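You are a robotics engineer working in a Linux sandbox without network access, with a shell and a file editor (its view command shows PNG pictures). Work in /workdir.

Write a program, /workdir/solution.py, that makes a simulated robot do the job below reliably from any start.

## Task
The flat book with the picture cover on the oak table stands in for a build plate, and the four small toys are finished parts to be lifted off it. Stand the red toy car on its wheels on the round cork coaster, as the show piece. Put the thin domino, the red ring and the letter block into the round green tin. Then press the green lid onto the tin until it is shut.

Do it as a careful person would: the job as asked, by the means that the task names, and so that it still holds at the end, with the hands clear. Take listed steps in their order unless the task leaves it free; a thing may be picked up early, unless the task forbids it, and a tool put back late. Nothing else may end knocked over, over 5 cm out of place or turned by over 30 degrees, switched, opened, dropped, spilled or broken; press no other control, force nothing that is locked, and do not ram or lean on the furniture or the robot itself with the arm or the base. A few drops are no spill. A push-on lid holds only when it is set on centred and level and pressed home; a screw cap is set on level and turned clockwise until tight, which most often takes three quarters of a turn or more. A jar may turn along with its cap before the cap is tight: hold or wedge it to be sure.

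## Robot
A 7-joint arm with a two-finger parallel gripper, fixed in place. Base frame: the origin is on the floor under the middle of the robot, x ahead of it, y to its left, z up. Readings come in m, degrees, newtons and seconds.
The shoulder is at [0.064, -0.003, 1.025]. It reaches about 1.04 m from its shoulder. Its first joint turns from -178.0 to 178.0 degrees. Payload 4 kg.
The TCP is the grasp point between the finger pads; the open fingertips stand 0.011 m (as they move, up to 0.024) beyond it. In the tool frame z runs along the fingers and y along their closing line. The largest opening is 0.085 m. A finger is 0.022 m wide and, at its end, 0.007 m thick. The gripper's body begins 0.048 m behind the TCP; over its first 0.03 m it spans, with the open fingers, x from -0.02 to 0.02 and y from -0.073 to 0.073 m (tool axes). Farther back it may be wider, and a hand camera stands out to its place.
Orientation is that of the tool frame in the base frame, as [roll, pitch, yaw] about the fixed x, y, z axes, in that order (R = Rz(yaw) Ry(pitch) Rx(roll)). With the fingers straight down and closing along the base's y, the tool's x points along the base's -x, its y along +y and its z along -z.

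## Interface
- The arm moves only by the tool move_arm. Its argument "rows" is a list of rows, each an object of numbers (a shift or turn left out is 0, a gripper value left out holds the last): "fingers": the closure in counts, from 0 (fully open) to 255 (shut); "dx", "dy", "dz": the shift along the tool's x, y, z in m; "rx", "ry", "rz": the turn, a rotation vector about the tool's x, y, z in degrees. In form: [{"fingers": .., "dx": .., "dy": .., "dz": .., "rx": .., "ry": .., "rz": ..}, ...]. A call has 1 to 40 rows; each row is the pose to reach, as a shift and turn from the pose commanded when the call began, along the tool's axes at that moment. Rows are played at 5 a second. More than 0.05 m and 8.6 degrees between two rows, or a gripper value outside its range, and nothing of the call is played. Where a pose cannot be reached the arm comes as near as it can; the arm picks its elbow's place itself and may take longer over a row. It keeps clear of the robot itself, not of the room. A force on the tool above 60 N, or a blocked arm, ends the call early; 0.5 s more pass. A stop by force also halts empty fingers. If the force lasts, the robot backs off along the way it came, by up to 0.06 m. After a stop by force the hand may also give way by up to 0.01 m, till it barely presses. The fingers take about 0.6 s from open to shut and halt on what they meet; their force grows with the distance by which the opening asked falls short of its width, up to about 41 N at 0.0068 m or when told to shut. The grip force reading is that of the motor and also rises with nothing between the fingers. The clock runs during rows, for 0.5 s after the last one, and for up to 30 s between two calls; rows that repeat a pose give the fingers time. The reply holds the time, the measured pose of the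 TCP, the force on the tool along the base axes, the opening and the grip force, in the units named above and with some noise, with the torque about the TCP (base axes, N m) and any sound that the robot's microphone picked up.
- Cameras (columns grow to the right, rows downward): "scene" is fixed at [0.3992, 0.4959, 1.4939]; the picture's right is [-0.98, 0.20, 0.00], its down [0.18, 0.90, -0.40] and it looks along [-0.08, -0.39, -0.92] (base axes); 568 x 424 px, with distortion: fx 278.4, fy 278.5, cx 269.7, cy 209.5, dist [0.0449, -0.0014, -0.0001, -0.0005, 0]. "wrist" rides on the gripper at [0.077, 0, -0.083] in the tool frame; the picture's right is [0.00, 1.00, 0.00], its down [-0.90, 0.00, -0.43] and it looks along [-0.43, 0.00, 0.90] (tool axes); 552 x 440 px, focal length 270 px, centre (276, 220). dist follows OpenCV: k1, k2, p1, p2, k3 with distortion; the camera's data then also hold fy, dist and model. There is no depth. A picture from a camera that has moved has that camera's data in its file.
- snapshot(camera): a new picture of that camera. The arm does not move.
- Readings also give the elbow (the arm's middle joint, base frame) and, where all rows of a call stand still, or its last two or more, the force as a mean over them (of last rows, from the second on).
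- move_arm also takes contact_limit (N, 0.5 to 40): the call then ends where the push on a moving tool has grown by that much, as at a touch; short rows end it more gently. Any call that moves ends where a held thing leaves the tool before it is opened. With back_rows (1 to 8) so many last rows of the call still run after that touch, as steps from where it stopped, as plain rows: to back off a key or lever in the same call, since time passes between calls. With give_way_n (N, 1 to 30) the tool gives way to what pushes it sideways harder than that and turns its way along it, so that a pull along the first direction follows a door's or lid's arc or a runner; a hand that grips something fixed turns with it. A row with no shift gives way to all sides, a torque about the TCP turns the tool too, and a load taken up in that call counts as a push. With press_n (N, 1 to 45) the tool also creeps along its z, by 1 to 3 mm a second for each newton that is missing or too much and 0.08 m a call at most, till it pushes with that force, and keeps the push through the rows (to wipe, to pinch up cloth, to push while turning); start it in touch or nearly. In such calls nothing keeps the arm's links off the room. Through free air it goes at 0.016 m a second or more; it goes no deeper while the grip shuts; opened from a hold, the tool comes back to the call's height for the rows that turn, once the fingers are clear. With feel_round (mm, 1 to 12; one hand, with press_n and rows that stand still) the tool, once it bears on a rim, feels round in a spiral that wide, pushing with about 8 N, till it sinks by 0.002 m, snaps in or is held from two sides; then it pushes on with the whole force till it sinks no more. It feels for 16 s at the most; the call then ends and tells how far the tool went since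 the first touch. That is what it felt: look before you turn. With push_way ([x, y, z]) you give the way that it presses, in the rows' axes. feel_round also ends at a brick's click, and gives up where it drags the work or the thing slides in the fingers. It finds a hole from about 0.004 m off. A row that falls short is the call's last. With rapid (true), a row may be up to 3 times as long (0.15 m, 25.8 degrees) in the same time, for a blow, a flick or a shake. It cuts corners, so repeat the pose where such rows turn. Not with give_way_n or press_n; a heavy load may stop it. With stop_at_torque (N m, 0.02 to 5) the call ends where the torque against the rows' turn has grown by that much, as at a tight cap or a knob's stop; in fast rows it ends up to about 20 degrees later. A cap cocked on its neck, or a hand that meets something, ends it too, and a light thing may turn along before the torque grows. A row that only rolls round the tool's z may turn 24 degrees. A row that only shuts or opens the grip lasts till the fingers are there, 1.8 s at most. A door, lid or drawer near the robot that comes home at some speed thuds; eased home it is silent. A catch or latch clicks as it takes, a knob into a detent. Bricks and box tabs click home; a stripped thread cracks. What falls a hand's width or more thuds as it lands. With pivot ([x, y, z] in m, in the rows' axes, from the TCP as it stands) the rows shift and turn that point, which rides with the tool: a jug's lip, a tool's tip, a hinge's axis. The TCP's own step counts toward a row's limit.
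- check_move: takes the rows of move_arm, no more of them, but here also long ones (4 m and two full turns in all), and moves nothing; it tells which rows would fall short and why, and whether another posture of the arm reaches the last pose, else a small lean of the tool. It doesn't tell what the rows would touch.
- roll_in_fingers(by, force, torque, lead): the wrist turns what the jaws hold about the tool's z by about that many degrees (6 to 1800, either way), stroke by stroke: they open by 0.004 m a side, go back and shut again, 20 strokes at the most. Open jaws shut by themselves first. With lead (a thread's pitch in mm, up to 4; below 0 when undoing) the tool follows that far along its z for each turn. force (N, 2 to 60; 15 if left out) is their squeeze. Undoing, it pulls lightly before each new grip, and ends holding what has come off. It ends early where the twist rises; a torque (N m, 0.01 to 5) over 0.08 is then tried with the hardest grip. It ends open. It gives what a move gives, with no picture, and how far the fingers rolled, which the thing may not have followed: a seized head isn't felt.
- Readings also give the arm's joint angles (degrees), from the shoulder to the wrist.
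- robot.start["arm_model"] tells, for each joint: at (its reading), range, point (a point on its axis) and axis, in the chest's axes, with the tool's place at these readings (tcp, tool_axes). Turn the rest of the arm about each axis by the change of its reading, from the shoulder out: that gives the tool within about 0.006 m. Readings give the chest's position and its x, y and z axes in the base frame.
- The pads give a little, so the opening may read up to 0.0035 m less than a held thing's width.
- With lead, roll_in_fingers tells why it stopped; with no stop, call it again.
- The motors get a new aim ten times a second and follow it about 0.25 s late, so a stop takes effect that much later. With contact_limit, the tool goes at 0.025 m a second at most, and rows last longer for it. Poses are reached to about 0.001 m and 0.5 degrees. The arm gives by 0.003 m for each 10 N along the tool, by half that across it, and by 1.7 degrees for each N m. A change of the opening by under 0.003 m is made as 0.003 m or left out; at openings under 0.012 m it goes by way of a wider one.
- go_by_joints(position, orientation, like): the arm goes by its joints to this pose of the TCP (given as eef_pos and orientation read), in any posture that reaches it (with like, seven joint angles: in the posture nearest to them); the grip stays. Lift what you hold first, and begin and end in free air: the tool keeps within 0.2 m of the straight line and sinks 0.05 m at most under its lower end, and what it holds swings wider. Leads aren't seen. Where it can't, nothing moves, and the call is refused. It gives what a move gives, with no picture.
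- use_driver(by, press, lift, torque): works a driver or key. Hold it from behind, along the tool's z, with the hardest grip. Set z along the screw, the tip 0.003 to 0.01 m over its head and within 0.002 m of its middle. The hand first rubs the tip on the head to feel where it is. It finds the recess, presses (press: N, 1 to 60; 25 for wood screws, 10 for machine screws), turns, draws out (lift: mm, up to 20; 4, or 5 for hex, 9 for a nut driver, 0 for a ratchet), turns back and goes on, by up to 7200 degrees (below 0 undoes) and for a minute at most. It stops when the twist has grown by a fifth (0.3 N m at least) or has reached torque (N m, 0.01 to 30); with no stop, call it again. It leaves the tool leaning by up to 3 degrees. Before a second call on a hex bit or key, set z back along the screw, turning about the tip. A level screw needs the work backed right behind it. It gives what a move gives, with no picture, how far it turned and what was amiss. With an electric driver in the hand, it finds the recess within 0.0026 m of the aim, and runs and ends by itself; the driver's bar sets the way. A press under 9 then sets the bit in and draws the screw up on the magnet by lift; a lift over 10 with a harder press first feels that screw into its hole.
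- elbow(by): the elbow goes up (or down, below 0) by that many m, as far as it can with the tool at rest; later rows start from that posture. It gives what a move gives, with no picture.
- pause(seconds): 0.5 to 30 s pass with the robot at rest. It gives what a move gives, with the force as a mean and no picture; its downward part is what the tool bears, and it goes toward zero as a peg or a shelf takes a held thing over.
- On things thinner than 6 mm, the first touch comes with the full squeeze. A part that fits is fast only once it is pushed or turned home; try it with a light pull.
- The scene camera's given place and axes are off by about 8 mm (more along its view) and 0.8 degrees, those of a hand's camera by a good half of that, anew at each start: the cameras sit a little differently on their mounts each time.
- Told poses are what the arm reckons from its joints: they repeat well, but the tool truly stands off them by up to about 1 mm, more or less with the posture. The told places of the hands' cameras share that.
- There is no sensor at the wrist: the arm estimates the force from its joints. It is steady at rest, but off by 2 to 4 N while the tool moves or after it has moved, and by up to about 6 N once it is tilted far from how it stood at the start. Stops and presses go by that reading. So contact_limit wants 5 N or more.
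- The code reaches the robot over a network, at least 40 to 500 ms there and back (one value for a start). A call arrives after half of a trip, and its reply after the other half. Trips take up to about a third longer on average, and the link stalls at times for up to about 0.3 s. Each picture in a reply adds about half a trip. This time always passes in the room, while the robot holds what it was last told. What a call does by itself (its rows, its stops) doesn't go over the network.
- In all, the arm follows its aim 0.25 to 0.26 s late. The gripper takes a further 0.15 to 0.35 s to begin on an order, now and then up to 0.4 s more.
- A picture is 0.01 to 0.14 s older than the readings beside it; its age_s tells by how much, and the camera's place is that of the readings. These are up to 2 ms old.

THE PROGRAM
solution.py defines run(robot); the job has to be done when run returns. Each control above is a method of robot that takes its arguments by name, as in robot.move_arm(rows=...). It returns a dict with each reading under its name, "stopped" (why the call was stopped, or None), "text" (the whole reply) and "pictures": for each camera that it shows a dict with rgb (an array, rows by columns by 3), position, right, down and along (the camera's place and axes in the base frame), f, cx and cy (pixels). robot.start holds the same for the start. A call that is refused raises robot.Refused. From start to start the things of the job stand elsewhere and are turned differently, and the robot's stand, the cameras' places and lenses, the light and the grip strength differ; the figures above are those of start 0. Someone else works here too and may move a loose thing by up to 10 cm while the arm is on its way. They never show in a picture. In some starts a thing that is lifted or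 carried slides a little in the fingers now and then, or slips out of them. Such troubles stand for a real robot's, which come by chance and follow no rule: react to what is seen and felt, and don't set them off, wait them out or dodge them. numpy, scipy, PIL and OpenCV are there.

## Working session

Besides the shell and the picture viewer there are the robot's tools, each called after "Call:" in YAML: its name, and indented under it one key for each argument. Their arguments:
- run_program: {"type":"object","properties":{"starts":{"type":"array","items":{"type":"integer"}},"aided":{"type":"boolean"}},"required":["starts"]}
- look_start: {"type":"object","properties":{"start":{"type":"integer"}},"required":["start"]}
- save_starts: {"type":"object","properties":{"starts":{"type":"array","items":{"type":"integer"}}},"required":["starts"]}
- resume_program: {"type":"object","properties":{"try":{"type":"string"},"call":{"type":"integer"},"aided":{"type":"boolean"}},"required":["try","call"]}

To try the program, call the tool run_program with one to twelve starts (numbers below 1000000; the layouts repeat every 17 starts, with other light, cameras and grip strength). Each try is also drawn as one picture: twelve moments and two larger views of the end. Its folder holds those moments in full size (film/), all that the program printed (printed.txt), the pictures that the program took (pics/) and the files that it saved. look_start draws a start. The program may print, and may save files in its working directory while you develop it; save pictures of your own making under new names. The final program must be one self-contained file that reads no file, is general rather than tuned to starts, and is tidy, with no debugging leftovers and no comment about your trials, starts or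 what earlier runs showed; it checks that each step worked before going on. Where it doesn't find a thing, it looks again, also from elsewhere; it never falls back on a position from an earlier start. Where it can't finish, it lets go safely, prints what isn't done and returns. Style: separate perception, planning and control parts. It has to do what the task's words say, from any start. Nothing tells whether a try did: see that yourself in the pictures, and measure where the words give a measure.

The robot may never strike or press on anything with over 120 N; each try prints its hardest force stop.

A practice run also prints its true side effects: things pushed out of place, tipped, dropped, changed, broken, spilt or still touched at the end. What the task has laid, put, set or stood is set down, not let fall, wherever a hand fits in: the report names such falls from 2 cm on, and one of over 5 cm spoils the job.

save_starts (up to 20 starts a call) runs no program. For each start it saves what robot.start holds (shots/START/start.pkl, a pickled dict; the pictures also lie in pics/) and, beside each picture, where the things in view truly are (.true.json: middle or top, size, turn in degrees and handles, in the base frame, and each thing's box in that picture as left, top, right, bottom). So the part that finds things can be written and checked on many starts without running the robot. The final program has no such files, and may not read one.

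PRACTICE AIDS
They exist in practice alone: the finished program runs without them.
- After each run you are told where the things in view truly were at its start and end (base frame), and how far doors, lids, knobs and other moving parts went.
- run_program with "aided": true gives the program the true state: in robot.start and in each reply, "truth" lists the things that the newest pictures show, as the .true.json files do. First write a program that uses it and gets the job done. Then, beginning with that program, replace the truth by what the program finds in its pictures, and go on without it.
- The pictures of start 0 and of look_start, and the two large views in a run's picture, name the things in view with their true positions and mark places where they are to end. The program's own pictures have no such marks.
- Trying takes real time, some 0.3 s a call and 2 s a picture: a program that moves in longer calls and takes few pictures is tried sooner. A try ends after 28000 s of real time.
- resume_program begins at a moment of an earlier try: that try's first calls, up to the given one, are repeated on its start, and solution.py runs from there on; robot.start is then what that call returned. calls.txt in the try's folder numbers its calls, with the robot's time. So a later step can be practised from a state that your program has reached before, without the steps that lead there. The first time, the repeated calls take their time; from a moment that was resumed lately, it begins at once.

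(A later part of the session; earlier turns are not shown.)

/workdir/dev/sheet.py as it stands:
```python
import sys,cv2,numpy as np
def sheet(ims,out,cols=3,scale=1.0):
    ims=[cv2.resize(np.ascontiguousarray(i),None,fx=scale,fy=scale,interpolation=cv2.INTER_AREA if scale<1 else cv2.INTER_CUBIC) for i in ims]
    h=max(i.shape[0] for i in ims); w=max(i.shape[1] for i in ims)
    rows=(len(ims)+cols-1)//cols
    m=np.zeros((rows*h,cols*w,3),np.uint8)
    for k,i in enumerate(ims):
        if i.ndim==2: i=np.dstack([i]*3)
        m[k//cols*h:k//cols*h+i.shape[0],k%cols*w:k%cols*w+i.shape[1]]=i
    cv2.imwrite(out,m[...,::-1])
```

View /workdir/dev/v.png

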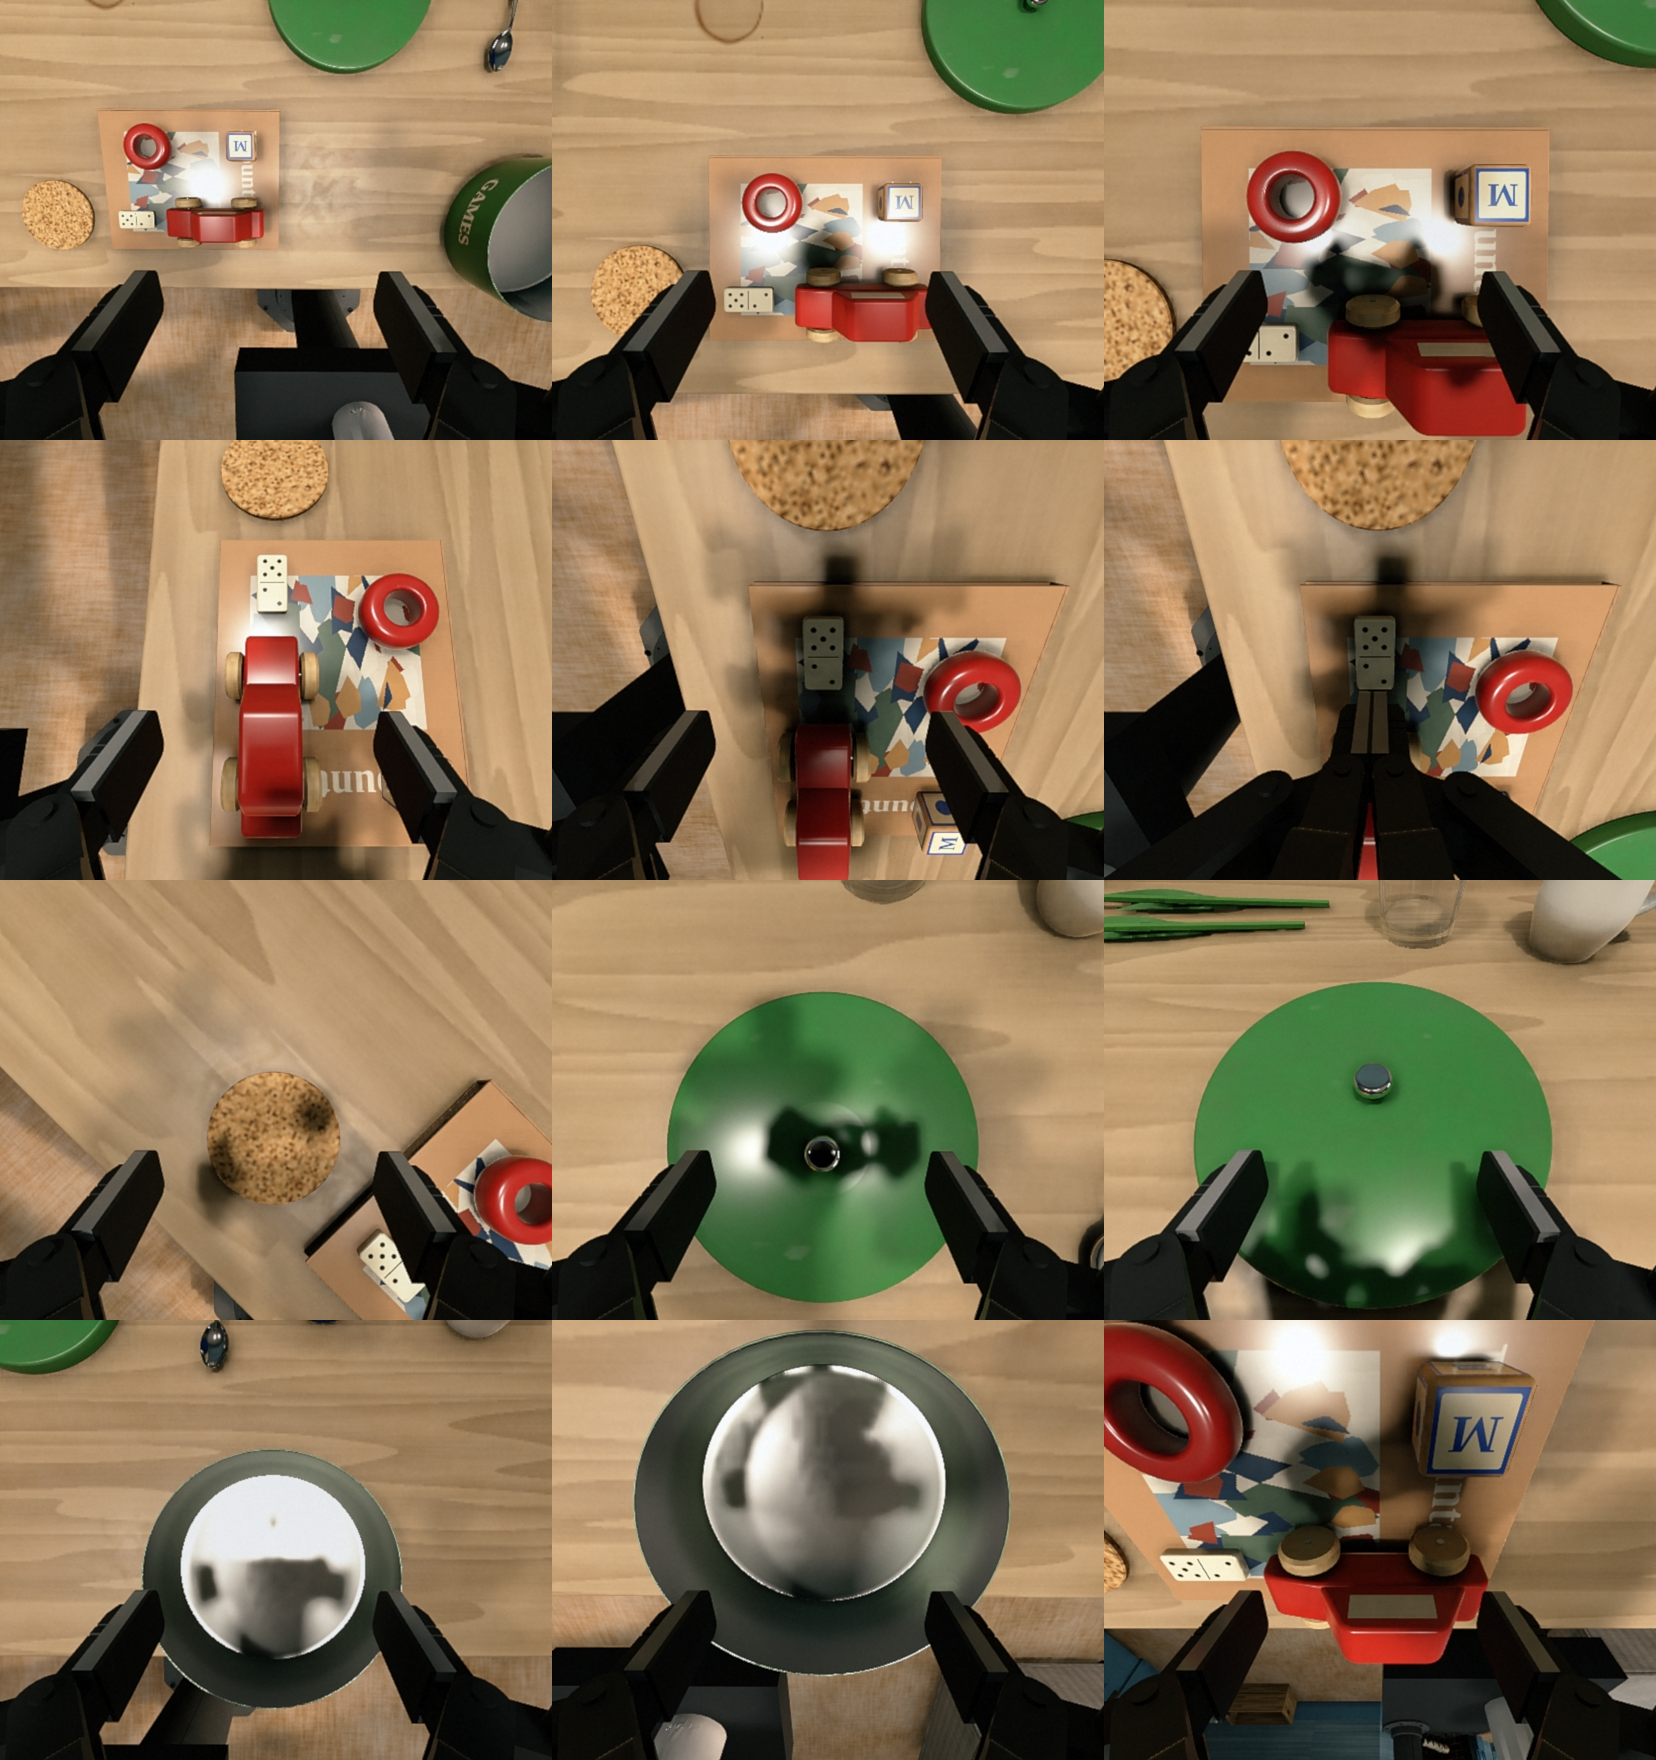

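```bash
cd /workdir; cat > dev/lib1.py <<'E'
import numpy as np, pickle, time
from scipy.spatial.transform import Rotation as Rot
UP=np.array([0,0,1.0])
SH=np.array([0.064,-0.003,1.025])
def tool_rot(heading, lean=0.0):
    h=np.radians(heading)
    x=np.array([np.cos(h),np.sin(h),0]); z=np.array([0,0,-1.0]); y=np.cross(z,x)
    return np.column_stack([x,y,z])@Rot.from_euler('y',lean,degrees=True).as_matrix()
def hvec(h): return np.array([np.cos(np.radians(h)),np.sin(np.radians(h)),0])
def azim(p): return np.degrees(np.arctan2(p[1]-SH[1],p[0]-SH[0]))
def near(a,ref,per): return ref+(a-ref+per/2)%per-per/2
def counts(w): return float(np.clip(255*(1-w/0.085),0,255))
def tip(w): return 0.011+0.013/0.0141*(np.sqrt(0.0571**2-(0.0376-(0.085-w)/2)**2)-0.043)
def reach(p,R): return np.linalg.norm(np.array(p)-0.31*R[:,2]-SH)
class Arm:
    def __init__(s,robot):
        s.r=robot; s.last=robot.start; s.log=[]; s.T={}; s.note(robot.start)
    def note(s,r):
        for t in r.get('truth',[]): s.T[t['name']]=t
    @property
    def p(s): return np.array(s.last['eef_pos'])
    @property
    def R(s): return Rot.from_euler('xyz',s.last['orientation'],degrees=True).as_matrix()
    def show(s,tag):
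        L=s.last; ex=[l for l in L['text'].split('\n') if l.split(':')[0] not in('clock','eef_pos','orientation','force','wrist_torque','width','finger_force','joint angles','elbow','chest position','chest axes',"joints allow a turn about the tool's z of")]
        print(tag,L['clock'],L['eef_pos'],L['orientation'],'F',L['force'],'w',L['width'],L['finger_force'],ex)
    def go(s,p=None,R=None,fingers=None,step=0.04,hold=1,tag='go',**kw):
        R=s.R if R is None else R; p=s.p if p is None else p
        d=s.R.T@(np.array(p)-s.p); rv=Rot.from_matrix(s.R.T@R).as_rotvec(degrees=True)
        n=min(40-hold,max(1,int(np.ceil(max(np.linalg.norm(d)/step,np.linalg.norm(rv)/8)))))
        rows=[]
        for i in list(range(1,n+1))+[n]*hold:
            t=i/n; row=dict(zip(('dx','dy','dz','rx','ry','rz'),map(float,np.r_[d*t,rv*t])))
            if fingers is not None: row['fingers']=fingers
            rows.append(row)
        s.last=s.r.move_arm(rows=rows,**kw); s.show(tag+' '+str(np.round(p,4)))
        return s.last
    def grip(s,c):
        s.last=s.r.move_arm(rows=[{'fingers':c}]*2); s.show('grip %d'%c)
    def joints(s,p,R,like=None):
        kw={} if like is None else dict(like=like)
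        s.last=s.r.go_by_joints(position=list(map(float,p)),orientation=list(map(float,Rot.from_matrix(R).as_euler('xyz',degrees=True))),**kw); s.show('joints')
    def snap(s,tag,c='wrist'):
        r=s.r.snapshot(camera=c); s.log.append(dict(r,state=s.last,tag=tag)); s.note(r); return r
    def c(s,n): return np.array(s.T[n]['centre'])
    def view(s,target,dist,heading,lean,tag):
        R=tool_rot(heading,lean); al=R@np.array([-0.43,0,0.903])
        p=np.array(target)-dist*al-R@np.array([0.077,0,-0.083])
        s.go(p,R); s.snap(tag)
E
cat dev/lib1.py > solution.py; cat >> solution.py <<'E'
def job(a):
    a.joints([0.42,0.0,1.10],tool_rot(0,20),like=[0,10,0,95,0,60,0])
    for az in(-20,15,50):
        a.go(np.r_[(SH+0.45*hvec(az))[:2],1.10],tool_rot(az,25)); a.snap('survey')
    b=(a.c('toy car')+a.c('red ring'))/2
    for h,l in((-45,25),(25,0),(100,40)): a.view(b,0.27,h,l,'calib')
    # car
    co=a.c('coaster'); lean=25
    while lean<50 and reach(co+0.06*UP+0.05*hvec(azim(co)),tool_rot(azim(co),lean))>0.72: lean+=5
    car=a.c('toy car'); h=near(a.T['toy car']['yaw'],azim(car),180); R=tool_rot(h,lean)
    g=car+0.012*UP-0.008*hvec(h)
    a.go(g+0.06*UP,R,fingers=counts(0.07)); a.snap('car'); print(a.T['toy car'])
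    car=a.c('toy car'); h=near(a.T['toy car']['yaw'],azim(car),180); R=tool_rot(h,lean)
    g=car+0.012*UP-0.008*hvec(h)
    a.go(g+0.06*UP,R)
    a.go(g,R,step=0.015); a.snap('car at'); a.grip(255); a.snap('car grip')
    a.go(g+0.03*UP,R,step=0.01); a.snap('car lifted')
    h2=azim(co); R2=tool_rot(h2,lean); d=np.r_[co[:2],g[2]-0.009]-0.008*hvec(h2)
    a.go(d+0.04*UP-0.09*hvec(h2),R2,step=0.025); a.snap('car before'); co=a.c('coaster'); d=np.r_[co[:2],g[2]-0.009]-0.008*hvec(h2)
    a.go(d+0.03*UP,R2,step=0.025); a.snap('car over')
    a.go(d+0.008*UP,R2,step=0.01)
    a.go(d-0.006*UP,R2,step=0.001,contact_limit=5,tag='touch')
    a.snap('car down')
    a.grip(counts(0.06)); a.go(a.p+0.06*UP,R2,step=0.02); a.snap('car placed'); print(a.T['toy car'],a.T['coaster'])
    for name,w,per,zt,slot,rho in(('domino',0.024,180,0.0012,0,0.045),('red ring',0.057,None,0.003,120,0.033),('letter block',0.034,90,0.008,240,0.045)):
        c=a.c(name); a.go(np.r_[a.p[:2],0.9]); a.view(np.r_[c[:2],0.78],0.22,azim(c),25,name)
        c=a.c(name); h=azim(c) if per is None else near(a.T[name]['yaw'],azim(c),per); R=tool_rot(h,0)
        g=np.r_[c[:2],0.775+zt+tip(w)]
        a.go(g+0.05*UP,R,fingers=counts(w+0.02)); a.snap(name+' above')
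        c=a.c(name); g=np.r_[c[:2],0.775+zt+tip(w)]
        a.go(g+0.008*UP,R,step=0.015)
        if name=='domino':
            a.go(g-0.008*UP,R,step=0.001,contact_limit=5,tag='touch')
        a.go(g,R,step=0.004); a.grip(255); a.snap(name+' grip')
        a.go(g+0.03*UP,R,step=0.01); a.snap(name+' lifted')
        t=a.c('games tin'); hs=azim(t)+slot; h2=near(hs,azim(t),180); R2=tool_rot(h2,0)
        d=np.r_[t[:2],g[2]-0.012]+rho*hvec(hs)
        a.go(np.r_[g[:2],g[2]+0.09],R)
        a.go(d+0.105*UP,R2,step=0.03); a.snap(name+' over'); t=a.c('games tin'); d=np.r_[t[:2],g[2]-0.012]+rho*hvec(hs)
        a.go(d+0.105*UP,R2)
        a.go(d+0.01*UP,R2,step=0.02,contact_limit=10)
        a.go(d-0.008*UP,R2,step=0.001,contact_limit=5,tag='touch')
        a.grip(counts(w+0.012)); a.go(d+0.11*UP,R2,step=0.025); a.snap(name+' placed')
    t=a.c('games tin')
    a.go(np.r_[a.p[:2],0.95],fingers=0)
    a.view(np.r_[t[:2],0.845],0.2,azim(t),25,'tin')
    a.go(np.r_[0.6,0.05,0.95],tool_rot(5,25)); a.snap('lid far')
    l=a.c('lid'); h=azim(l); R=tool_rot(h,0)
    a.view(np.r_[l[:2],0.78],0.2,h,25,'lid'); l=a.c('lid')
    g=np.r_[l[:2],0.805]
    a.go(g+0.03*UP,R,fingers=counts(0.045)); a.snap('lid above'); l=a.c('lid'); g=np.r_[l[:2],0.805]
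    a.go(g+0.005*UP,R,step=0.01)
    a.go(g-0.015*UP,R,step=0.001,contact_limit=5,tag='touch'); z=a.p[2]
    a.go(a.p+0.004*UP); g=a.p
    a.grip(255); a.snap('lid grip')
    a.go(g+0.02*UP-0.01*hvec(h),R,step=0.005); a.snap('lid lifted');print(a.T['lid'])
    a.go(g+0.105*UP-0.04*hvec(h),R,step=0.02)
    R2=tool_rot(azim(t),0)
    a.go(np.r_[t[:2],g[2]+0.105],R2,step=0.02); a.snap('lid over'); a.snap('lid over','scene'); print(a.T['lid'],a.T['games tin'])
    t=a.c('games tin')
    a.go(np.r_[t[:2],g[2]+0.092],R2,step=0.01)
    a.go(np.r_[t[:2],g[2]+0.06],R2,step=0.001,contact_limit=6,tag='touch'); a.snap('lid touch'); print(a.T['lid'])
    for n in(10,20,30,40):
        a.last=a.r.move_arm(rows=[{}]*8,press_n=n); a.show('press %d'%n)
    a.snap('lid pressed'); print(a.T['lid'])
    a.grip(counts(0.05)); a.go(a.p+0.08*UP,R2,step=0.02); a.snap('lid done'); a.snap('lid done','scene'); print(a.T['lid'])
def run(robot):
    a=Arm(robot)
    try: job(a)
    finally: pickle.dump(a.log,open('log.pkl','wb'))
E
```

```text
(no output)
```

Call:
run_program:
  starts: [0]
  aided: true

```text
start 0: the program ran to its end; ended at 206 s after 125 calls; force stops 0; side effects: none; picture: runs/004_start0/film.png
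truly, at the start (base frame, m): toy car middle [0.43, 0.225, 0.811], turned 90.0 degrees; coaster middle [0.432, 0.455, 0.763], turned 23.0 degrees; red ring middle [0.525, 0.31, 0.786], turned 90.0 degrees; games tin middle [0.417, -0.192, 0.802], turned 161.0 degrees; letter block middle [0.525, 0.19, 0.792], turned 90.0 degrees; domino middle [0.43, 0.335, 0.779], turned 90.0 degrees; front axle of the toy car middle [0.43, 0.261, 0.791], turned to -0.0 degrees (shut 0.0, open 360.0); rear axle of the toy car middle [0.43, 0.189, 0.791], turned to -0.0 degrees (shut 0.0, open 360.0); book middle [0.48, 0.26, 0.767], turned 90.0 degrees
truly, at the end (base frame, m): toy car middle [0.434, 0.456, 0.802], turned 51.0 degrees; coaster middle [0.432, 0.455, 0.763], turned 23.0 degrees; games tin middle [0.417, -0.192, 0.802], turned 161.0 degrees; lid middle [0.418, -0.192, 0.849], turned 56.0 degrees; teaspoon middle [0.69, -0.14, 0.767], turned 170.0 degrees; right table drawer middle [0.51, -0.1, 0.65], slid to 0.0 (shut 0.0, open 0.33); mug middle [0.7, -0.26, 0.807], turned -120.0 degrees; mug middle [0.7, -0.42, 0.807], turned -70.0 degrees
truly, parts that move: front axle of the toy car turns from 0 (shut) to 360 (open) degrees: -0 at the start, -0 to 9.1 on the way, 9.1 at the end; rear axle of the toy car turns from 0 (shut) to 360 (open) degrees: -0 at the start, -0 to 6.7 on the way, 6.7 at the end; remote power key slides from 0 (shut) to 2 (open) mm: -0 at the start, -0 to -0 on the way, -0 at the end; remote louder key slides from 0 (shut) to 2 (open) mm: -0 at the start, -0 to -0 on the way, -0 at the end; remote quieter key slides from 0 (shut) to 2 (open) mm: -0 at the start, -0 to -0 on the way, -0 at the end; remote channel key slides from 0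 (shut) to 2 (open) mm: -0 at the start, -0 to -0 on the way, -0 at the end; remote mute key slides from 0 (shut) to 2 (open) mm: -0 at the start, -0 to -0 on the way, -0 at the end; right table drawer slides from 0 (shut) to 330 (open) mm: 0 at the start, 0 to 0 on the way, 0 at the end
.8236] 175.1 [0.7102, 0.0583, 0.824] [-179.8, 0.1, 5.7] F [1.0, 0.3, -0.2] w 0.0205 41.0 []
{'name': 'lid', 'centre': [0.71, 0.058, 0.797], 'size': [0.202, 0.202, 0.034], 'yaw': 90.0, 'tilt': 0, 'foot_top_z': [0.781, 0.814], 'handles': [[0.71, 0.058, 0.81]]}
go [0.6805 0.0556 0.9086] 177.4 [0.6803, 0.0567, 0.9089] [179.7, 0.0, 5.3] F [2.4, -1.8, -0.9] w 0.0205 40.9 []
go [ 0.417  -0.192   0.9086] 182.1 [0.4177, -0.1922, 0.9073] [-179.7, -0.1, -28.1] F [0.2, 1.6, 1.0] w 0.0205 40.8 []
{'name': 'lid', 'centre': [0.418, -0.192, 0.881], 'size': [0.202, 0.202, 0.034], 'yaw': 56.0, 'tilt': 0, 'foot_top_z': [0.863, 0.898], 'handles': [[0.418, -0.192, 0.893]]} {'name': 'games tin', 'centre': [0.417, -0.192, 0.802], 'size': [0.196, 0.196, 0.085], 'yaw': 161.0, 'tilt': 0, 'foot_top_z': [0.76, 0.845]}
go [ 0.417  -0.192   0.8956] 184.2 [0.4165, -0.1925, 0.8958] [179.8, -0.1, -28.1] F [-1.6, -0.6, 1.6] w 0.0205 40.7 []
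touch [ 0.417  -0.192   0.8636] 189.8 [0.4167, -0.1921, 0.8758] [-179.8, 0.0, -28.1] F [0.4, -0.2, 2.2] w 0.0205 40.7 ["stopped in row 24: the force on the tool changed by as much as was asked; the commanded pose now lies on the row's line, as far along as the tool got"]
{'name': 'lid', 'centre': [0.417, -0.192, 0.849], 'size': [0.202, 0.202, 0.034], 'yaw': 56.0, 'tilt': 0, 'foot_top_z': [0.832, 0.866], 'handles': [[0.417, -0.192, 0.862]]}
press 10 192.5 [0.4171, -0.1921, 0.8744] [-179.8, 0.0, -28.1] F [-0.5, 0.5, 7.3] w 0.0205 40.8 ['mean force: [-0.66, 0.58, 7.75]', 'heard: snap']
press 20 194.9 [0.4171, -0.1921, 0.8744] [-179.8, -0.1, -28.1] F [-3.0, 1.9, 18.0] w 0.0205 41.0 ['mean force: [-3.13, 1.89, 18.06]']
press 30 197.2 [0.4172, -0.1921, 0.8743] [-179.8, -0.4, -28.1] F [-4.9, 3.4, 30.1] w 0.0205 40.7 ['mean force: [-4.57, 3.18, 28.0]']
press 40 199.6 [0.4173, -0.1922, 0.8743] [-179.8, -0.6, -28.1] F [-7.1, 4.8, 38.5] w 0.0205 40.2 ['mean force: [-7.02, 4.69, 37.91]']
{'name': 'lid', 'centre': [0.417, -0.192, 0.848], 'size': [0.202, 0.202, 0.034], 'yaw': 56.0, 'tilt': 0, 'foot_top_z': [0.831, 0.865], 'handles': [[0.417, -0.192, 0.86]]}
grip 105 203.0 [0.4179, -0.1923, 0.8755] [-179.8, -0.6, -28.1] F [0.4, 1.0, 1.0] w 0.0505 0.0 ['mean force: [0.29, 1.0, 1.18]']
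go [ 0.4179 -0.1923  0.9555] 204.8 [0.4181, -0.1922, 0.9369] [179.8, 0.6, -28.1] F [-0.2, 0.1, -0.9] w 0.0505 0.1 []
{'name': 'lid', 'centre': [0.418, -0.192, 0.849], 'size': [0.202, 0.202, 0.034], 'yaw': 56.0, 'tilt': 0, 'foot_top_z': [0.832, 0.866], 'handles': [[0.418, -0.192, 0.862]]}
```

```bash
cd /workdir; cut -c1-230 runs/004_start0/printed.txt | head -90; cat > dev/logsheet.py <<'E'
import pickle,sys,cv2; sys.path.insert(0,'dev')
from sheet import sheet
L=pickle.load(open(sys.argv[1],'rb'))
sel=range(len(L)) if len(sys.argv)<3 else eval(sys.argv[2])
sc=float(sys.argv[3]) if len(sys.argv)>3 else 0.5
ims=[]
for i in sel:
    a=list(L[i]['pictures'].values())[0]['rgb'].copy(); cv2.putText(a,f"{i} {L[i].get('tag','')}",(5,25),0,0.9,(255,255,0),2); ims.append(a)
sheet(ims,'dev/v.png',int(3/sc+0.01),sc)
E
python3 dev/logsheet.py runs/004_start0/log.pkl
```

```text
joints 6.9 [0.4202, -0.0001, 1.1002] [179.9, -19.9, 0.2] F [1.3, 0.8, 2.0] w 0.0851 0.1 []
go [ 0.4869 -0.1569  1.1   ] 9.0 [0.4864, -0.1573, 1.0997] [-179.7, -25.0, -20.1] F [1.4, 0.6, 0.8] w 0.0851 0.1 []
go [0.4987 0.1135 1.1   ] 11.9 [0.4992, 0.114, 1.0992] [179.8, -25.0, 14.8] F [0.8, 1.0, 2.4] w 0.0851 0.1 []
go [0.3533 0.3417 1.1   ] 14.7 [0.3526, 0.3414, 1.1006] [-180.0, -24.9, 50.0] F [1.0, 0.1, 1.8] w 0.0851 0.0 []
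go [0.4545 0.2905 0.9608] 18.5 [0.4552, 0.2912, 0.9601] [-179.9, -25.0, -44.9] F [0.7, 0.5, 2.8] w 0.0851 0.1 []
go [0.5129 0.284  0.9593] 21.8 [0.5129, 0.2833, 0.9596] [-180.0, 0.0, 25.1] F [-0.4, 0.0, 1.8] w 0.0851 0.2 []
go [0.4902 0.1952 0.9468] 25.3 [0.4902, 0.1954, 0.9466] [179.6, -40.2, 99.9] F [-0.2, 1.5, 2.0] w 0.0851 0.0 []
go [0.43  0.217 0.883] 27.2 [0.4295, 0.2162, 0.8829] [-179.5, -25.0, 90.1] F [2.3, 0.9, 0.9] w 0.0699 0.1 []
{'name': 'toy car', 'centre': [0.43, 0.225, 0.811], 'size': [0.125, 0.036, 0.052], 'yaw': 90.0, 'tilt': 0, 'foot_top_z': [0.785, 0.837]}
go [0.43  0.217 0.883] 28.7 [0.4296, 0.2173, 0.8832] [180.0, -24.9, 89.9] F [1.5, 1.4, 1.3] w 0.0699 0.1 []
go [0.43  0.217 0.823] 30.6 [0.4296, 0.2172, 0.8235] [180.0, -24.9, 89.9] F [2.1, 1.0, 2.7] w 0.0703 0.0 []
grip 255 33.5 [0.4302, 0.2167, 0.8234] [179.9, -24.9, 89.9] F [0.4, 1.1, 2.3] w 0.0361 40.2 ['mean force: [0.8, 1.12, 2.38]']
go [0.43  0.217 0.853] 35.3 [0.4297, 0.2171, 0.8525] [179.9, -24.9, 89.9] F [-0.4, 2.0, -0.4] w 0.0361 40.6 []
go [0.3706 0.3786 0.854 ] 38.1 [0.37, 0.3784, 0.855] [-179.9, -25.2, 51.2] F [1.5, 0.4, 0.2] w 0.0361 40.5 []
go [0.427  0.4488 0.844 ] 40.2 [0.4266, 0.449, 0.8432] [-179.9, -25.2, 51.3] F [0.3, 0.9, 0.2] w 0.0361 40.1 []
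go [0.427  0.4488 0.822 ] 42.1 [0.4271, 0.449, 0.8218] [179.9, -24.7, 51.4] F [-1.5, -0.4, 1.7] w 0.0361 40.1 []
touch [0.427  0.4488 0.808 ] 45.3 [0.4277, 0.4487, 0.8145] [180.0, -24.9, 51.3] F [-0.9, 1.1, 4.1] w 0.0361 40.3 ["stopped in row 12: the force on the tool changed by as much as was asked; the commanded pose now lies on the row's 
grip 75 47.1 [0.4277, 0.4487, 0.8145] [180.0, -24.9, 51.3] F [-0.7, 0.8, 3.2] w 0.06 0.0 ['mean force: [-0.7, 0.92, 3.34]']
go [0.4277 0.4487 0.8745] 48.9 [0.4268, 0.4483, 0.8745] [180.0, -24.9, 51.3] F [1.8, 2.1, 1.3] w 0.06 0.1 []
{'name': 'toy car', 'centre': [0.434, 0.456, 0.802], 'size': [0.125, 0.036, 0.052], 'yaw': 51.0, 'tilt': 0, 'foot_top_z': [0.776, 0.828]} {'name': 'coaster', 'centre': [0.432, 0.455, 0.763], 'size': [0.1, 0.1, 0.006], 'yaw': 23.0,
go [0.4268 0.4483 0.9   ] 50.4 [0.4265, 0.4482, 0.9001] [180.0, -24.9, 51.3] F [0.3, 1.5, 1.6] w 0.06 0.0 []
go [0.4058 0.3127 0.8923] 52.1 [0.406, 0.3124, 0.8915] [-179.9, -25.1, 42.9] F [1.2, 1.1, 1.5] w 0.06 0.1 []
go [0.43   0.335  0.8498] 54.8 [0.4301, 0.3353, 0.8498] [-179.8, 0.0, 89.6] F [0.5, 0.9, 2.3] w 0.0441 0.2 []
go [0.43   0.335  0.8078] 56.7 [0.4301, 0.3352, 0.8081] [179.7, 0.1, 89.9] F [1.5, -0.7, 1.8] w 0.0441 0.1 []
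touch [0.43   0.335  0.7918] 60.5 [0.4303, 0.3347, 0.797] [179.8, 0.1, 89.9] F [0.6, 0.1, 3.8] w 0.0441 0.2 ["stopped in row 15: the force on the tool changed by as much as was asked; the commanded pose now lies on the row's line,
go [0.43   0.335  0.7998] 61.7 [0.4301, 0.335, 0.7999] [-179.8, 0.0, 90.4] F [0.7, -0.7, 0.9] w 0.0441 0.1 []
grip 255 63.2 [0.4301, 0.335, 0.7998] [-179.8, 0.0, 90.4] F [0.7, -0.6, 0.9] w 0.0239 40.8 ['mean force: [0.77, -0.62, 0.89]']
go [0.43   0.335  0.8298] 65.1 [0.4294, 0.3354, 0.8299] [-179.8, 0.0, 89.9] F [0.6, 0.7, -0.8] w 0.0239 41.3 []
go [0.43   0.335  0.8898] 66.8 [0.4303, 0.3347, 0.8894] [180.0, -0.1, 90.0] F [1.3, 0.2, 0.5] w 0.0239 41.4 []
go [ 0.4567 -0.2132  0.8928] 71.5 [0.4554, -0.2132, 0.8927] [180.0, 0.0, -28.4] F [1.1, 0.5, 0.6] w 0.0239 40.9 []
go [ 0.4567 -0.2132  0.8928] 73.0 [0.4573, -0.2133, 0.8932] [180.0, -0.1, -28.3] F [-0.2, 0.2, 1.3] w 0.0239 40.3 []
go [ 0.4567 -0.2132  0.7978] 77.8 [0.4565, -0.2129, 0.7974] [-179.9, 0.0, -27.9] F [0.8, -0.1, 0.8] w 0.0239 40.7 []
touch [ 0.4567 -0.2132  0.7798] 81.1 [0.4569, -0.2137, 0.7887] [-179.9, 0.0, -27.9] F [2.3, 1.8, 2.5] w 0.0239 40.5 ["stopped in row 13: the force on the tool changed by as much as was asked; the commanded pose now lies on the row
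grip 147 83.0 [0.457, -0.2138, 0.7887] [-179.9, 0.0, -27.9] F [2.6, 1.7, 2.0] w 0.0357 0.0 ['mean force: [2.55, 1.74, 2.14]']
go [ 0.4567 -0.2132  0.8978] 84.9 [0.4561, -0.2129, 0.898] [-179.9, -0.3, -28.4] F [0.5, -0.1, 2.3] w 0.0357 0.1 []
go [ 0.4561 -0.2129  0.9   ] 86.4 [0.4562, -0.2131, 0.9] [-179.9, -0.3, -28.4] F [0.5, 0.0, 0.9] w 0.0357 0.1 []
go [0.4978 0.2915 0.8923] 90.0 [0.4967, 0.2931, 0.891] [180.0, -24.7, 34.4] F [1.0, 0.5, 1.5] w 0.0357 0.0 []
go [0.525  0.31   0.8473] 92.1 [0.5256, 0.3088, 0.8472] [-179.9, 0.0, 34.1] F [0.3, -0.1, 1.7] w 0.0771 0.0 []
go [0.525  0.31   0.8053] 94.0 [0.5252, 0.31, 0.8054] [-179.9, 0.0, 34.1] F [0.1, 1.1, 2.4] w 0.0771 0.1 []
go [0.525  0.31   0.7973] 95.5 [0.5247, 0.3107, 0.7978] [-179.9, -0.1, 34.1] F [1.2, -0.2, 3.2] w 0.0771 0.0 []
grip 255 97.6 [0.5245, 0.3106, 0.798] [-179.9, -0.1, 34.1] F [1.1, -0.4, 3.3] w 0.0578 41.2 ['mean force: [1.11, -0.29, 3.33]']
go [0.525  0.31   0.8273] 99.5 [0.5252, 0.3103, 0.8274] [179.7, 0.0, 34.1] F [-0.1, -0.3, -1.0] w 0.0578 40.8 []
go [0.525  0.31   0.8873] 101.2 [0.525, 0.3092, 0.8867] [-179.9, 0.1, 34.1] F [0.4, 0.7, 1.1] w 0.0578 40.4 []
go [ 0.4159 -0.159   0.8903] 105.6 [0.4176, -0.1593, 0.8901] [-179.9, -0.1, -88.0] F [0.1, 3.4, 0.9] w 0.0578 41.0 []
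go [ 0.4159 -0.159   0.8903] 107.1 [0.4161, -0.1588, 0.8897] [-179.8, -0.1, -88.0] F [-0.1, 0.9, 1.1] w 0.0578 40.7 []
go [ 0.4159 -0.159   0.7953] 112.1 [0.4153, -0.1582, 0.7967] [179.8, 0.0, -88.5] F [-1.7, -1.1, 2.3] w 0.0578 41.0 []
touch [ 0.4159 -0.159   0.7773] 115.3 [0.4161, -0.1586, 0.787] [179.8, 0.0, -88.1] F [-0.6, -1.2, 1.7] w 0.0578 40.9 ["stopped in row 12: the force on the tool changed by as much as was asked; the commanded pose now lies on the ro
grip 48 116.9 [0.4161, -0.1587, 0.787] [179.8, 0.0, -88.1] F [-0.4, -1.4, 1.5] w 0.0692 0.1 ['mean force: [-0.49, -1.34, 1.47]']
go [ 0.4159 -0.159   0.8953] 118.8 [0.4156, -0.1596, 0.8951] [179.9, 0.0, -88.1] F [0.6, 1.0, -0.2] w 0.0692 0.0 []
go [ 0.4156 -0.1596  0.9   ] 120.3 [0.4162, -0.1599, 0.9003] [179.8, 0.0, -88.1] F [0.4, 0.2, -0.6] w 0.0692 0.1 []
go [0.4946 0.1773 0.8923] 124.3 [0.4941, 0.1777, 0.8936] [-179.5, -25.2, 22.5] F [1.3, 0.9, 2.8] w 0.0692 0.1 []
go [0.525  0.19   0.8558] 126.6 [0.5251, 0.1892, 0.856] [179.8, -0.3, -0.1] F [-1.5, 0.7, 3.3] w 0.054 0.1 []
go [0.525  0.19   0.8138] 128.5 [0.5252, 0.1897, 0.8139] [179.9, 0.2, -0.1] F [-0.4, 0.7, 1.5] w 0.054 0.0 []
go [0.525  0.19   0.8058] 130.0 [0.5255, 0.1906, 0.8056] [179.9, 0.2, -0.1] F [-0.5, 0.6, 3.1] w 0.054 0.1 []
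grip 255 131.8 [0.5252, 0.1905, 0.8057] [179.9, -0.1, -0.1] F [-0.6, 2.6, 1.3] w 0.0338 40.2 ['mean force: [-0.49, 1.85, 2.2]']
go [0.525  0.19   0.8358] 133.9 [0.5256, 0.1893, 0.8358] [180.0, 0.2, 0.4] F [0.2, 0.3, 0.2] w 0.0338 40.8 []
go [0.525  0.19   0.8958] 135.6 [0.5246, 0.1906, 0.8959] [179.9, -0.2, -0.1] F [1.6, 0.9, 0.4] w 0.0338 40.7 []
go [ 0.3788 -0.2157  0.8988] 139.5 [0.3779, -0.2159, 0.897] [-179.8, -0.2, 31.7] F [1.0, 3.0, 0.3] w 0.0338 41.0 []
go [ 0.3788 -0.2157  0.8988] 141.0 [0.3791, -0.2162, 0.899] [-179.9, -0.2, 31.7] F [-1.5, 2.8, 0.3] w 0.0338 40.5 []
go [ 0.3788 -0.2157  0.8038] 145.8 [0.3784, -0.2155, 0.8036] [179.8, 0.1, 31.7] F [1.8, 0.8, 1.8] w 0.0338 40.3 []
touch [ 0.3788 -0.2157  0.7858] 149.1 [0.3781, -0.2158, 0.7946] [179.8, 0.1, 32.2] F [1.8, -0.5, 2.7] w 0.0338 40.7 ["stopped in row 13: the force on the tool changed by as much as was asked; the commanded pose now lies on the row
grip 117 150.6 [0.3781, -0.2158, 0.7946] [179.8, 0.1, 32.2] F [1.9, -0.5, 2.2] w 0.0456 0.1 ['mean force: [1.93, -0.5, 2.29]']
go [ 0.3788 -0.2157  0.9038] 152.6 [0.3792, -0.2164, 0.9042] [-179.7, 0.0, 31.8] F [0.5, -1.4, 0.7] w 0.0456 0.2 []
go [ 0.3792 -0.2164  0.95  ] 154.2 [0.3791, -0.2162, 0.9498] [-179.6, 0.1, 31.8] F [1.1, -0.6, 0.4] w 0.0851 0.1 []
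go [ 0.3878 -0.1764  0.9373] 157.1 [0.3881, -0.176, 0.9369] [180.0, -25.3, -28.2] F [0.4, 0.6, 0.7] w 0.0851 0.2 []
go [0.6  0.05 0.95] 160.1 [0.6002, 0.0497, 0.9494] [179.8, -25.1, 5.1] F [0.7, -0.9, -0.4] w 0.0851 0.1 []
go [0.6871 0.0568 0.8723] 162.1 [0.687, 0.0571, 0.872] [-179.8, -24.7, 5.3] F [1.8, 0.0, 1.0] w 0.0851 0.1 []
go [0.72  0.06  0.835] 164.4 [0.7194, 0.0604, 0.8351] [179.8, -0.3, 5.4] F [-0.3, 0.2, 2.0] w 0.0452 0.0 []
go [0.72 0.06 0.81] 166.3 [0.7197, 0.0596, 0.8101] [179.9, 0.2, 5.3] F [0.3, 1.0, 1.7] w 0.0452 0.0 []
touch [0.72 0.06 0.79] 170.1 [0.7199, 0.0594, 0.8002] [-179.8, 0.2, 5.7] F [0.8, 0.6, 3.1] w 0.0452 0.2 ["stopped in row 15: the force on the tool changed by as much as was asked; the commanded pose now lies on the row's line, as 
go [0.7199 0.0594 0.8042] 171.2 [0.7203, 0.0594, 0.8036] [-179.7, 0.1, 5.7] F [0.7, -0.1, 1.4] w 0.0452 0.0 []
grip 255 172.8 [0.7203, 0.0596, 0.8035] [-179.7, 0.1, 5.7] F [-0.2, 1.0, 1.6] w 0.0205 40.6 ['mean force: [0.45, -0.16, 1.45]']
go [0.7103 0.0584 0.8236] 175.1 [0.7102, 0.0583, 0.824] [-179.8, 0.1, 5.7] F [1.0, 0.3, -0.2] w 0.0205 41.0 []
{'name': 'lid', 'centre': [0.71, 0.058, 0.797], 'size': [0.202, 0.202, 0.034], 'yaw': 90.0, 'tilt': 0, 'foot_top_z': [0.781, 0.814], 'handles': [[0.71, 0.058, 0.81]]}
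go [0.6805 0.0556 0.9086] 177.4 [0.6803, 0.0567, 0.9089] [179.7, 0.0, 5.3] F [2.4, -1.8, -0.9] w 0.0205 40.9 []
go [ 0.417  -0.192   0.9086] 182.1 [0.4177, -0.1922, 0.9073] [-179.7, -0.1, -28.1] F [0.2, 1.6, 1.0] w 0.0205 40.8 []
{'name': 'lid', 'centre': [0.418, -0.192, 0.881], 'size': [0.202, 0.202, 0.034], 'yaw': 56.0, 'tilt': 0, 'foot_top_z': [0.863, 0.898], 'handles': [[0.418, -0.192, 0.893]]} {'name': 'games tin', 'centre': [0.417, -0.192, 0.802], 's
go [ 0.417  -0.192   0.8956] 184.2 [0.4165, -0.1925, 0.8958] [179.8, -0.1, -28.1] F [-1.6, -0.6, 1.6] w 0.0205 40.7 []
touch [ 0.417  -0.192   0.8636] 189.8 [0.4167, -0.1921, 0.8758] [-179.8, 0.0, -28.1] F [0.4, -0.2, 2.2] w 0.0205 40.7 ["stopped in row 24: the force on the tool changed by as much as was asked; the commanded pose now lies on the r
{'name': 'lid', 'centre': [0.417, -0.192, 0.849], 'size': [0.202, 0.202, 0.034], 'yaw': 56.0, 'tilt': 0, 'foot_top_z': [0.832, 0.866], 'handles': [[0.417, -0.192, 0.862]]}
press 10 192.5 [0.4171, -0.1921, 0.8744] [-179.8, 0.0, -28.1] F [-0.5, 0.5, 7.3] w 0.0205 40.8 ['mean force: [-0.66, 0.58, 7.75]', 'heard: snap']
press 20 194.9 [0.4171, -0.1921, 0.8744] [-179.8, -0.1, -28.1] F [-3.0, 1.9, 18.0] w 0.0205 41.0 ['mean force: [-3.13, 1.89, 18.06]']
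press 30 197.2 [0.4172, -0.1921, 0.8743] [-179.8, -0.4, -28.1] F [-4.9, 3.4, 30.1] w 0.0205 40.7 ['mean force: [-4.57, 3.18, 28.0]']
press 40 199.6 [0.4173, -0.1922, 0.8743] [-179.8, -0.6, -28.1] F [-7.1, 4.8, 38.5] w 0.0205 40.2 ['mean force: [-7.02, 4.69, 37.91]']
{'name': 'lid', 'centre': [0.417, -0.192, 0.848], 'size': [0.202, 0.202, 0.034], 'yaw': 56.0, 'tilt': 0, 'foot_top_z': [0.831, 0.865], 'handles': [[0.417, -0.192, 0.86]]}
grip 105 203.0 [0.4179, -0.1923, 0.8755] [-179.8, -0.6, -28.1] F [0.4, 1.0, 1.0] w 0.0505 0.0 ['mean force: [0.29, 1.0, 1.18]']
go [ 0.4179 -0.1923  0.9555] 204.8 [0.4181, -0.1922, 0.9369] [179.8, 0.6, -28.1] F [-0.2, 0.1, -0.9] w 0.0505 0.1 []
{'name': 'lid', 'centre': [0.418, -0.192, 0.849], 'size': [0.202, 0.202, 0.034], 'yaw': 56.0, 'tilt': 0, 'foot_top_z': [0.832, 0.866], 'handles': [[0.418, -0.192, 0.862]]}
```

View /workdir/dev/v.png

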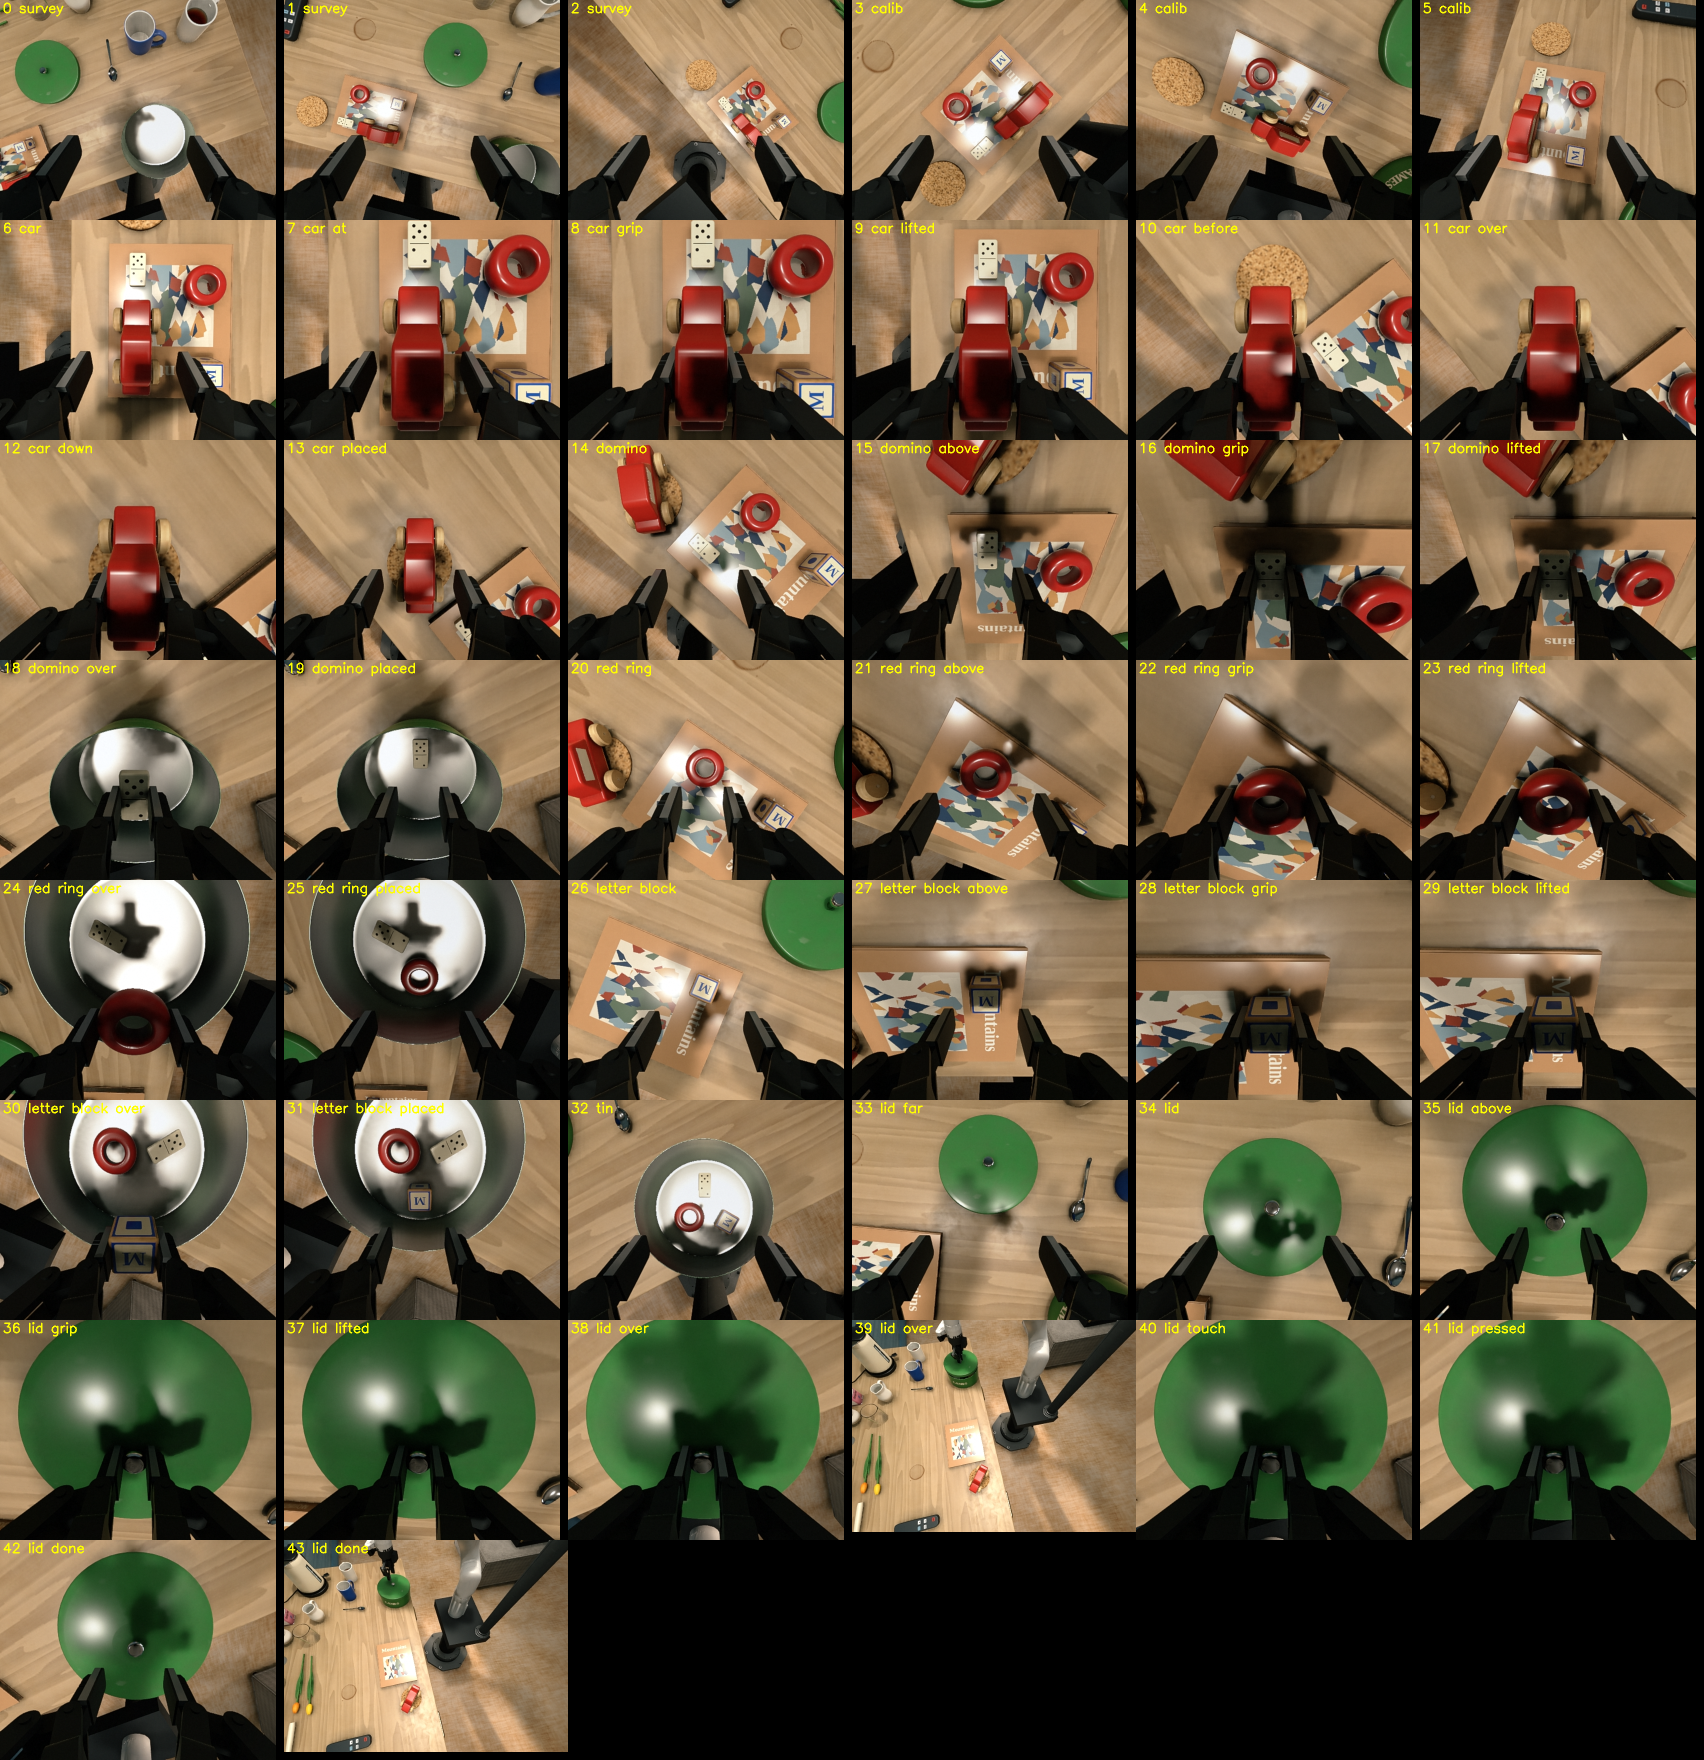

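```bash
cd /workdir; python3 - <<'E'
s=open('solution.py').read()
s=s.replace("UP=np.array([0,0,1.0])","UP=np.array([0,0,1.0])\nLOG=open('log.txt','w')\ndef print(*a): LOG.write(' '.join(map(str,a))+'\\n'); LOG.flush()",1)
s=s.replace("""        for t in r.get('truth',[]): s.T[t['name']]=t""","""        for t in r.get('truth',[]):
            o=s.T.get(t['name'])
            if o and 'size' in t and t['name']!='mug' and np.linalg.norm(np.array(o['centre'])-t['centre'])>0.0025: print('   TRUE',t['name'],o['centre'],'->',t['centre'],t['yaw'],t['tilt'])
            s.T[t['name']]=t""")
s=s.replace("(SH+0.45*hvec(az))[:2],1.10],tool_rot(az,25)","(SH+0.48*hvec(az))[:2],1.10],tool_rot(az,32)")
s=s.replace("l=a.c('lid'); h=azim(l); R=tool_rot(h,0)","l=a.c('lid'); h=azim(l); R=tool_rot(h,0)")
open('solution.py','w').write(s); open('dev/aided1.py','w').write(s)
E
```

```text
(no output)
```

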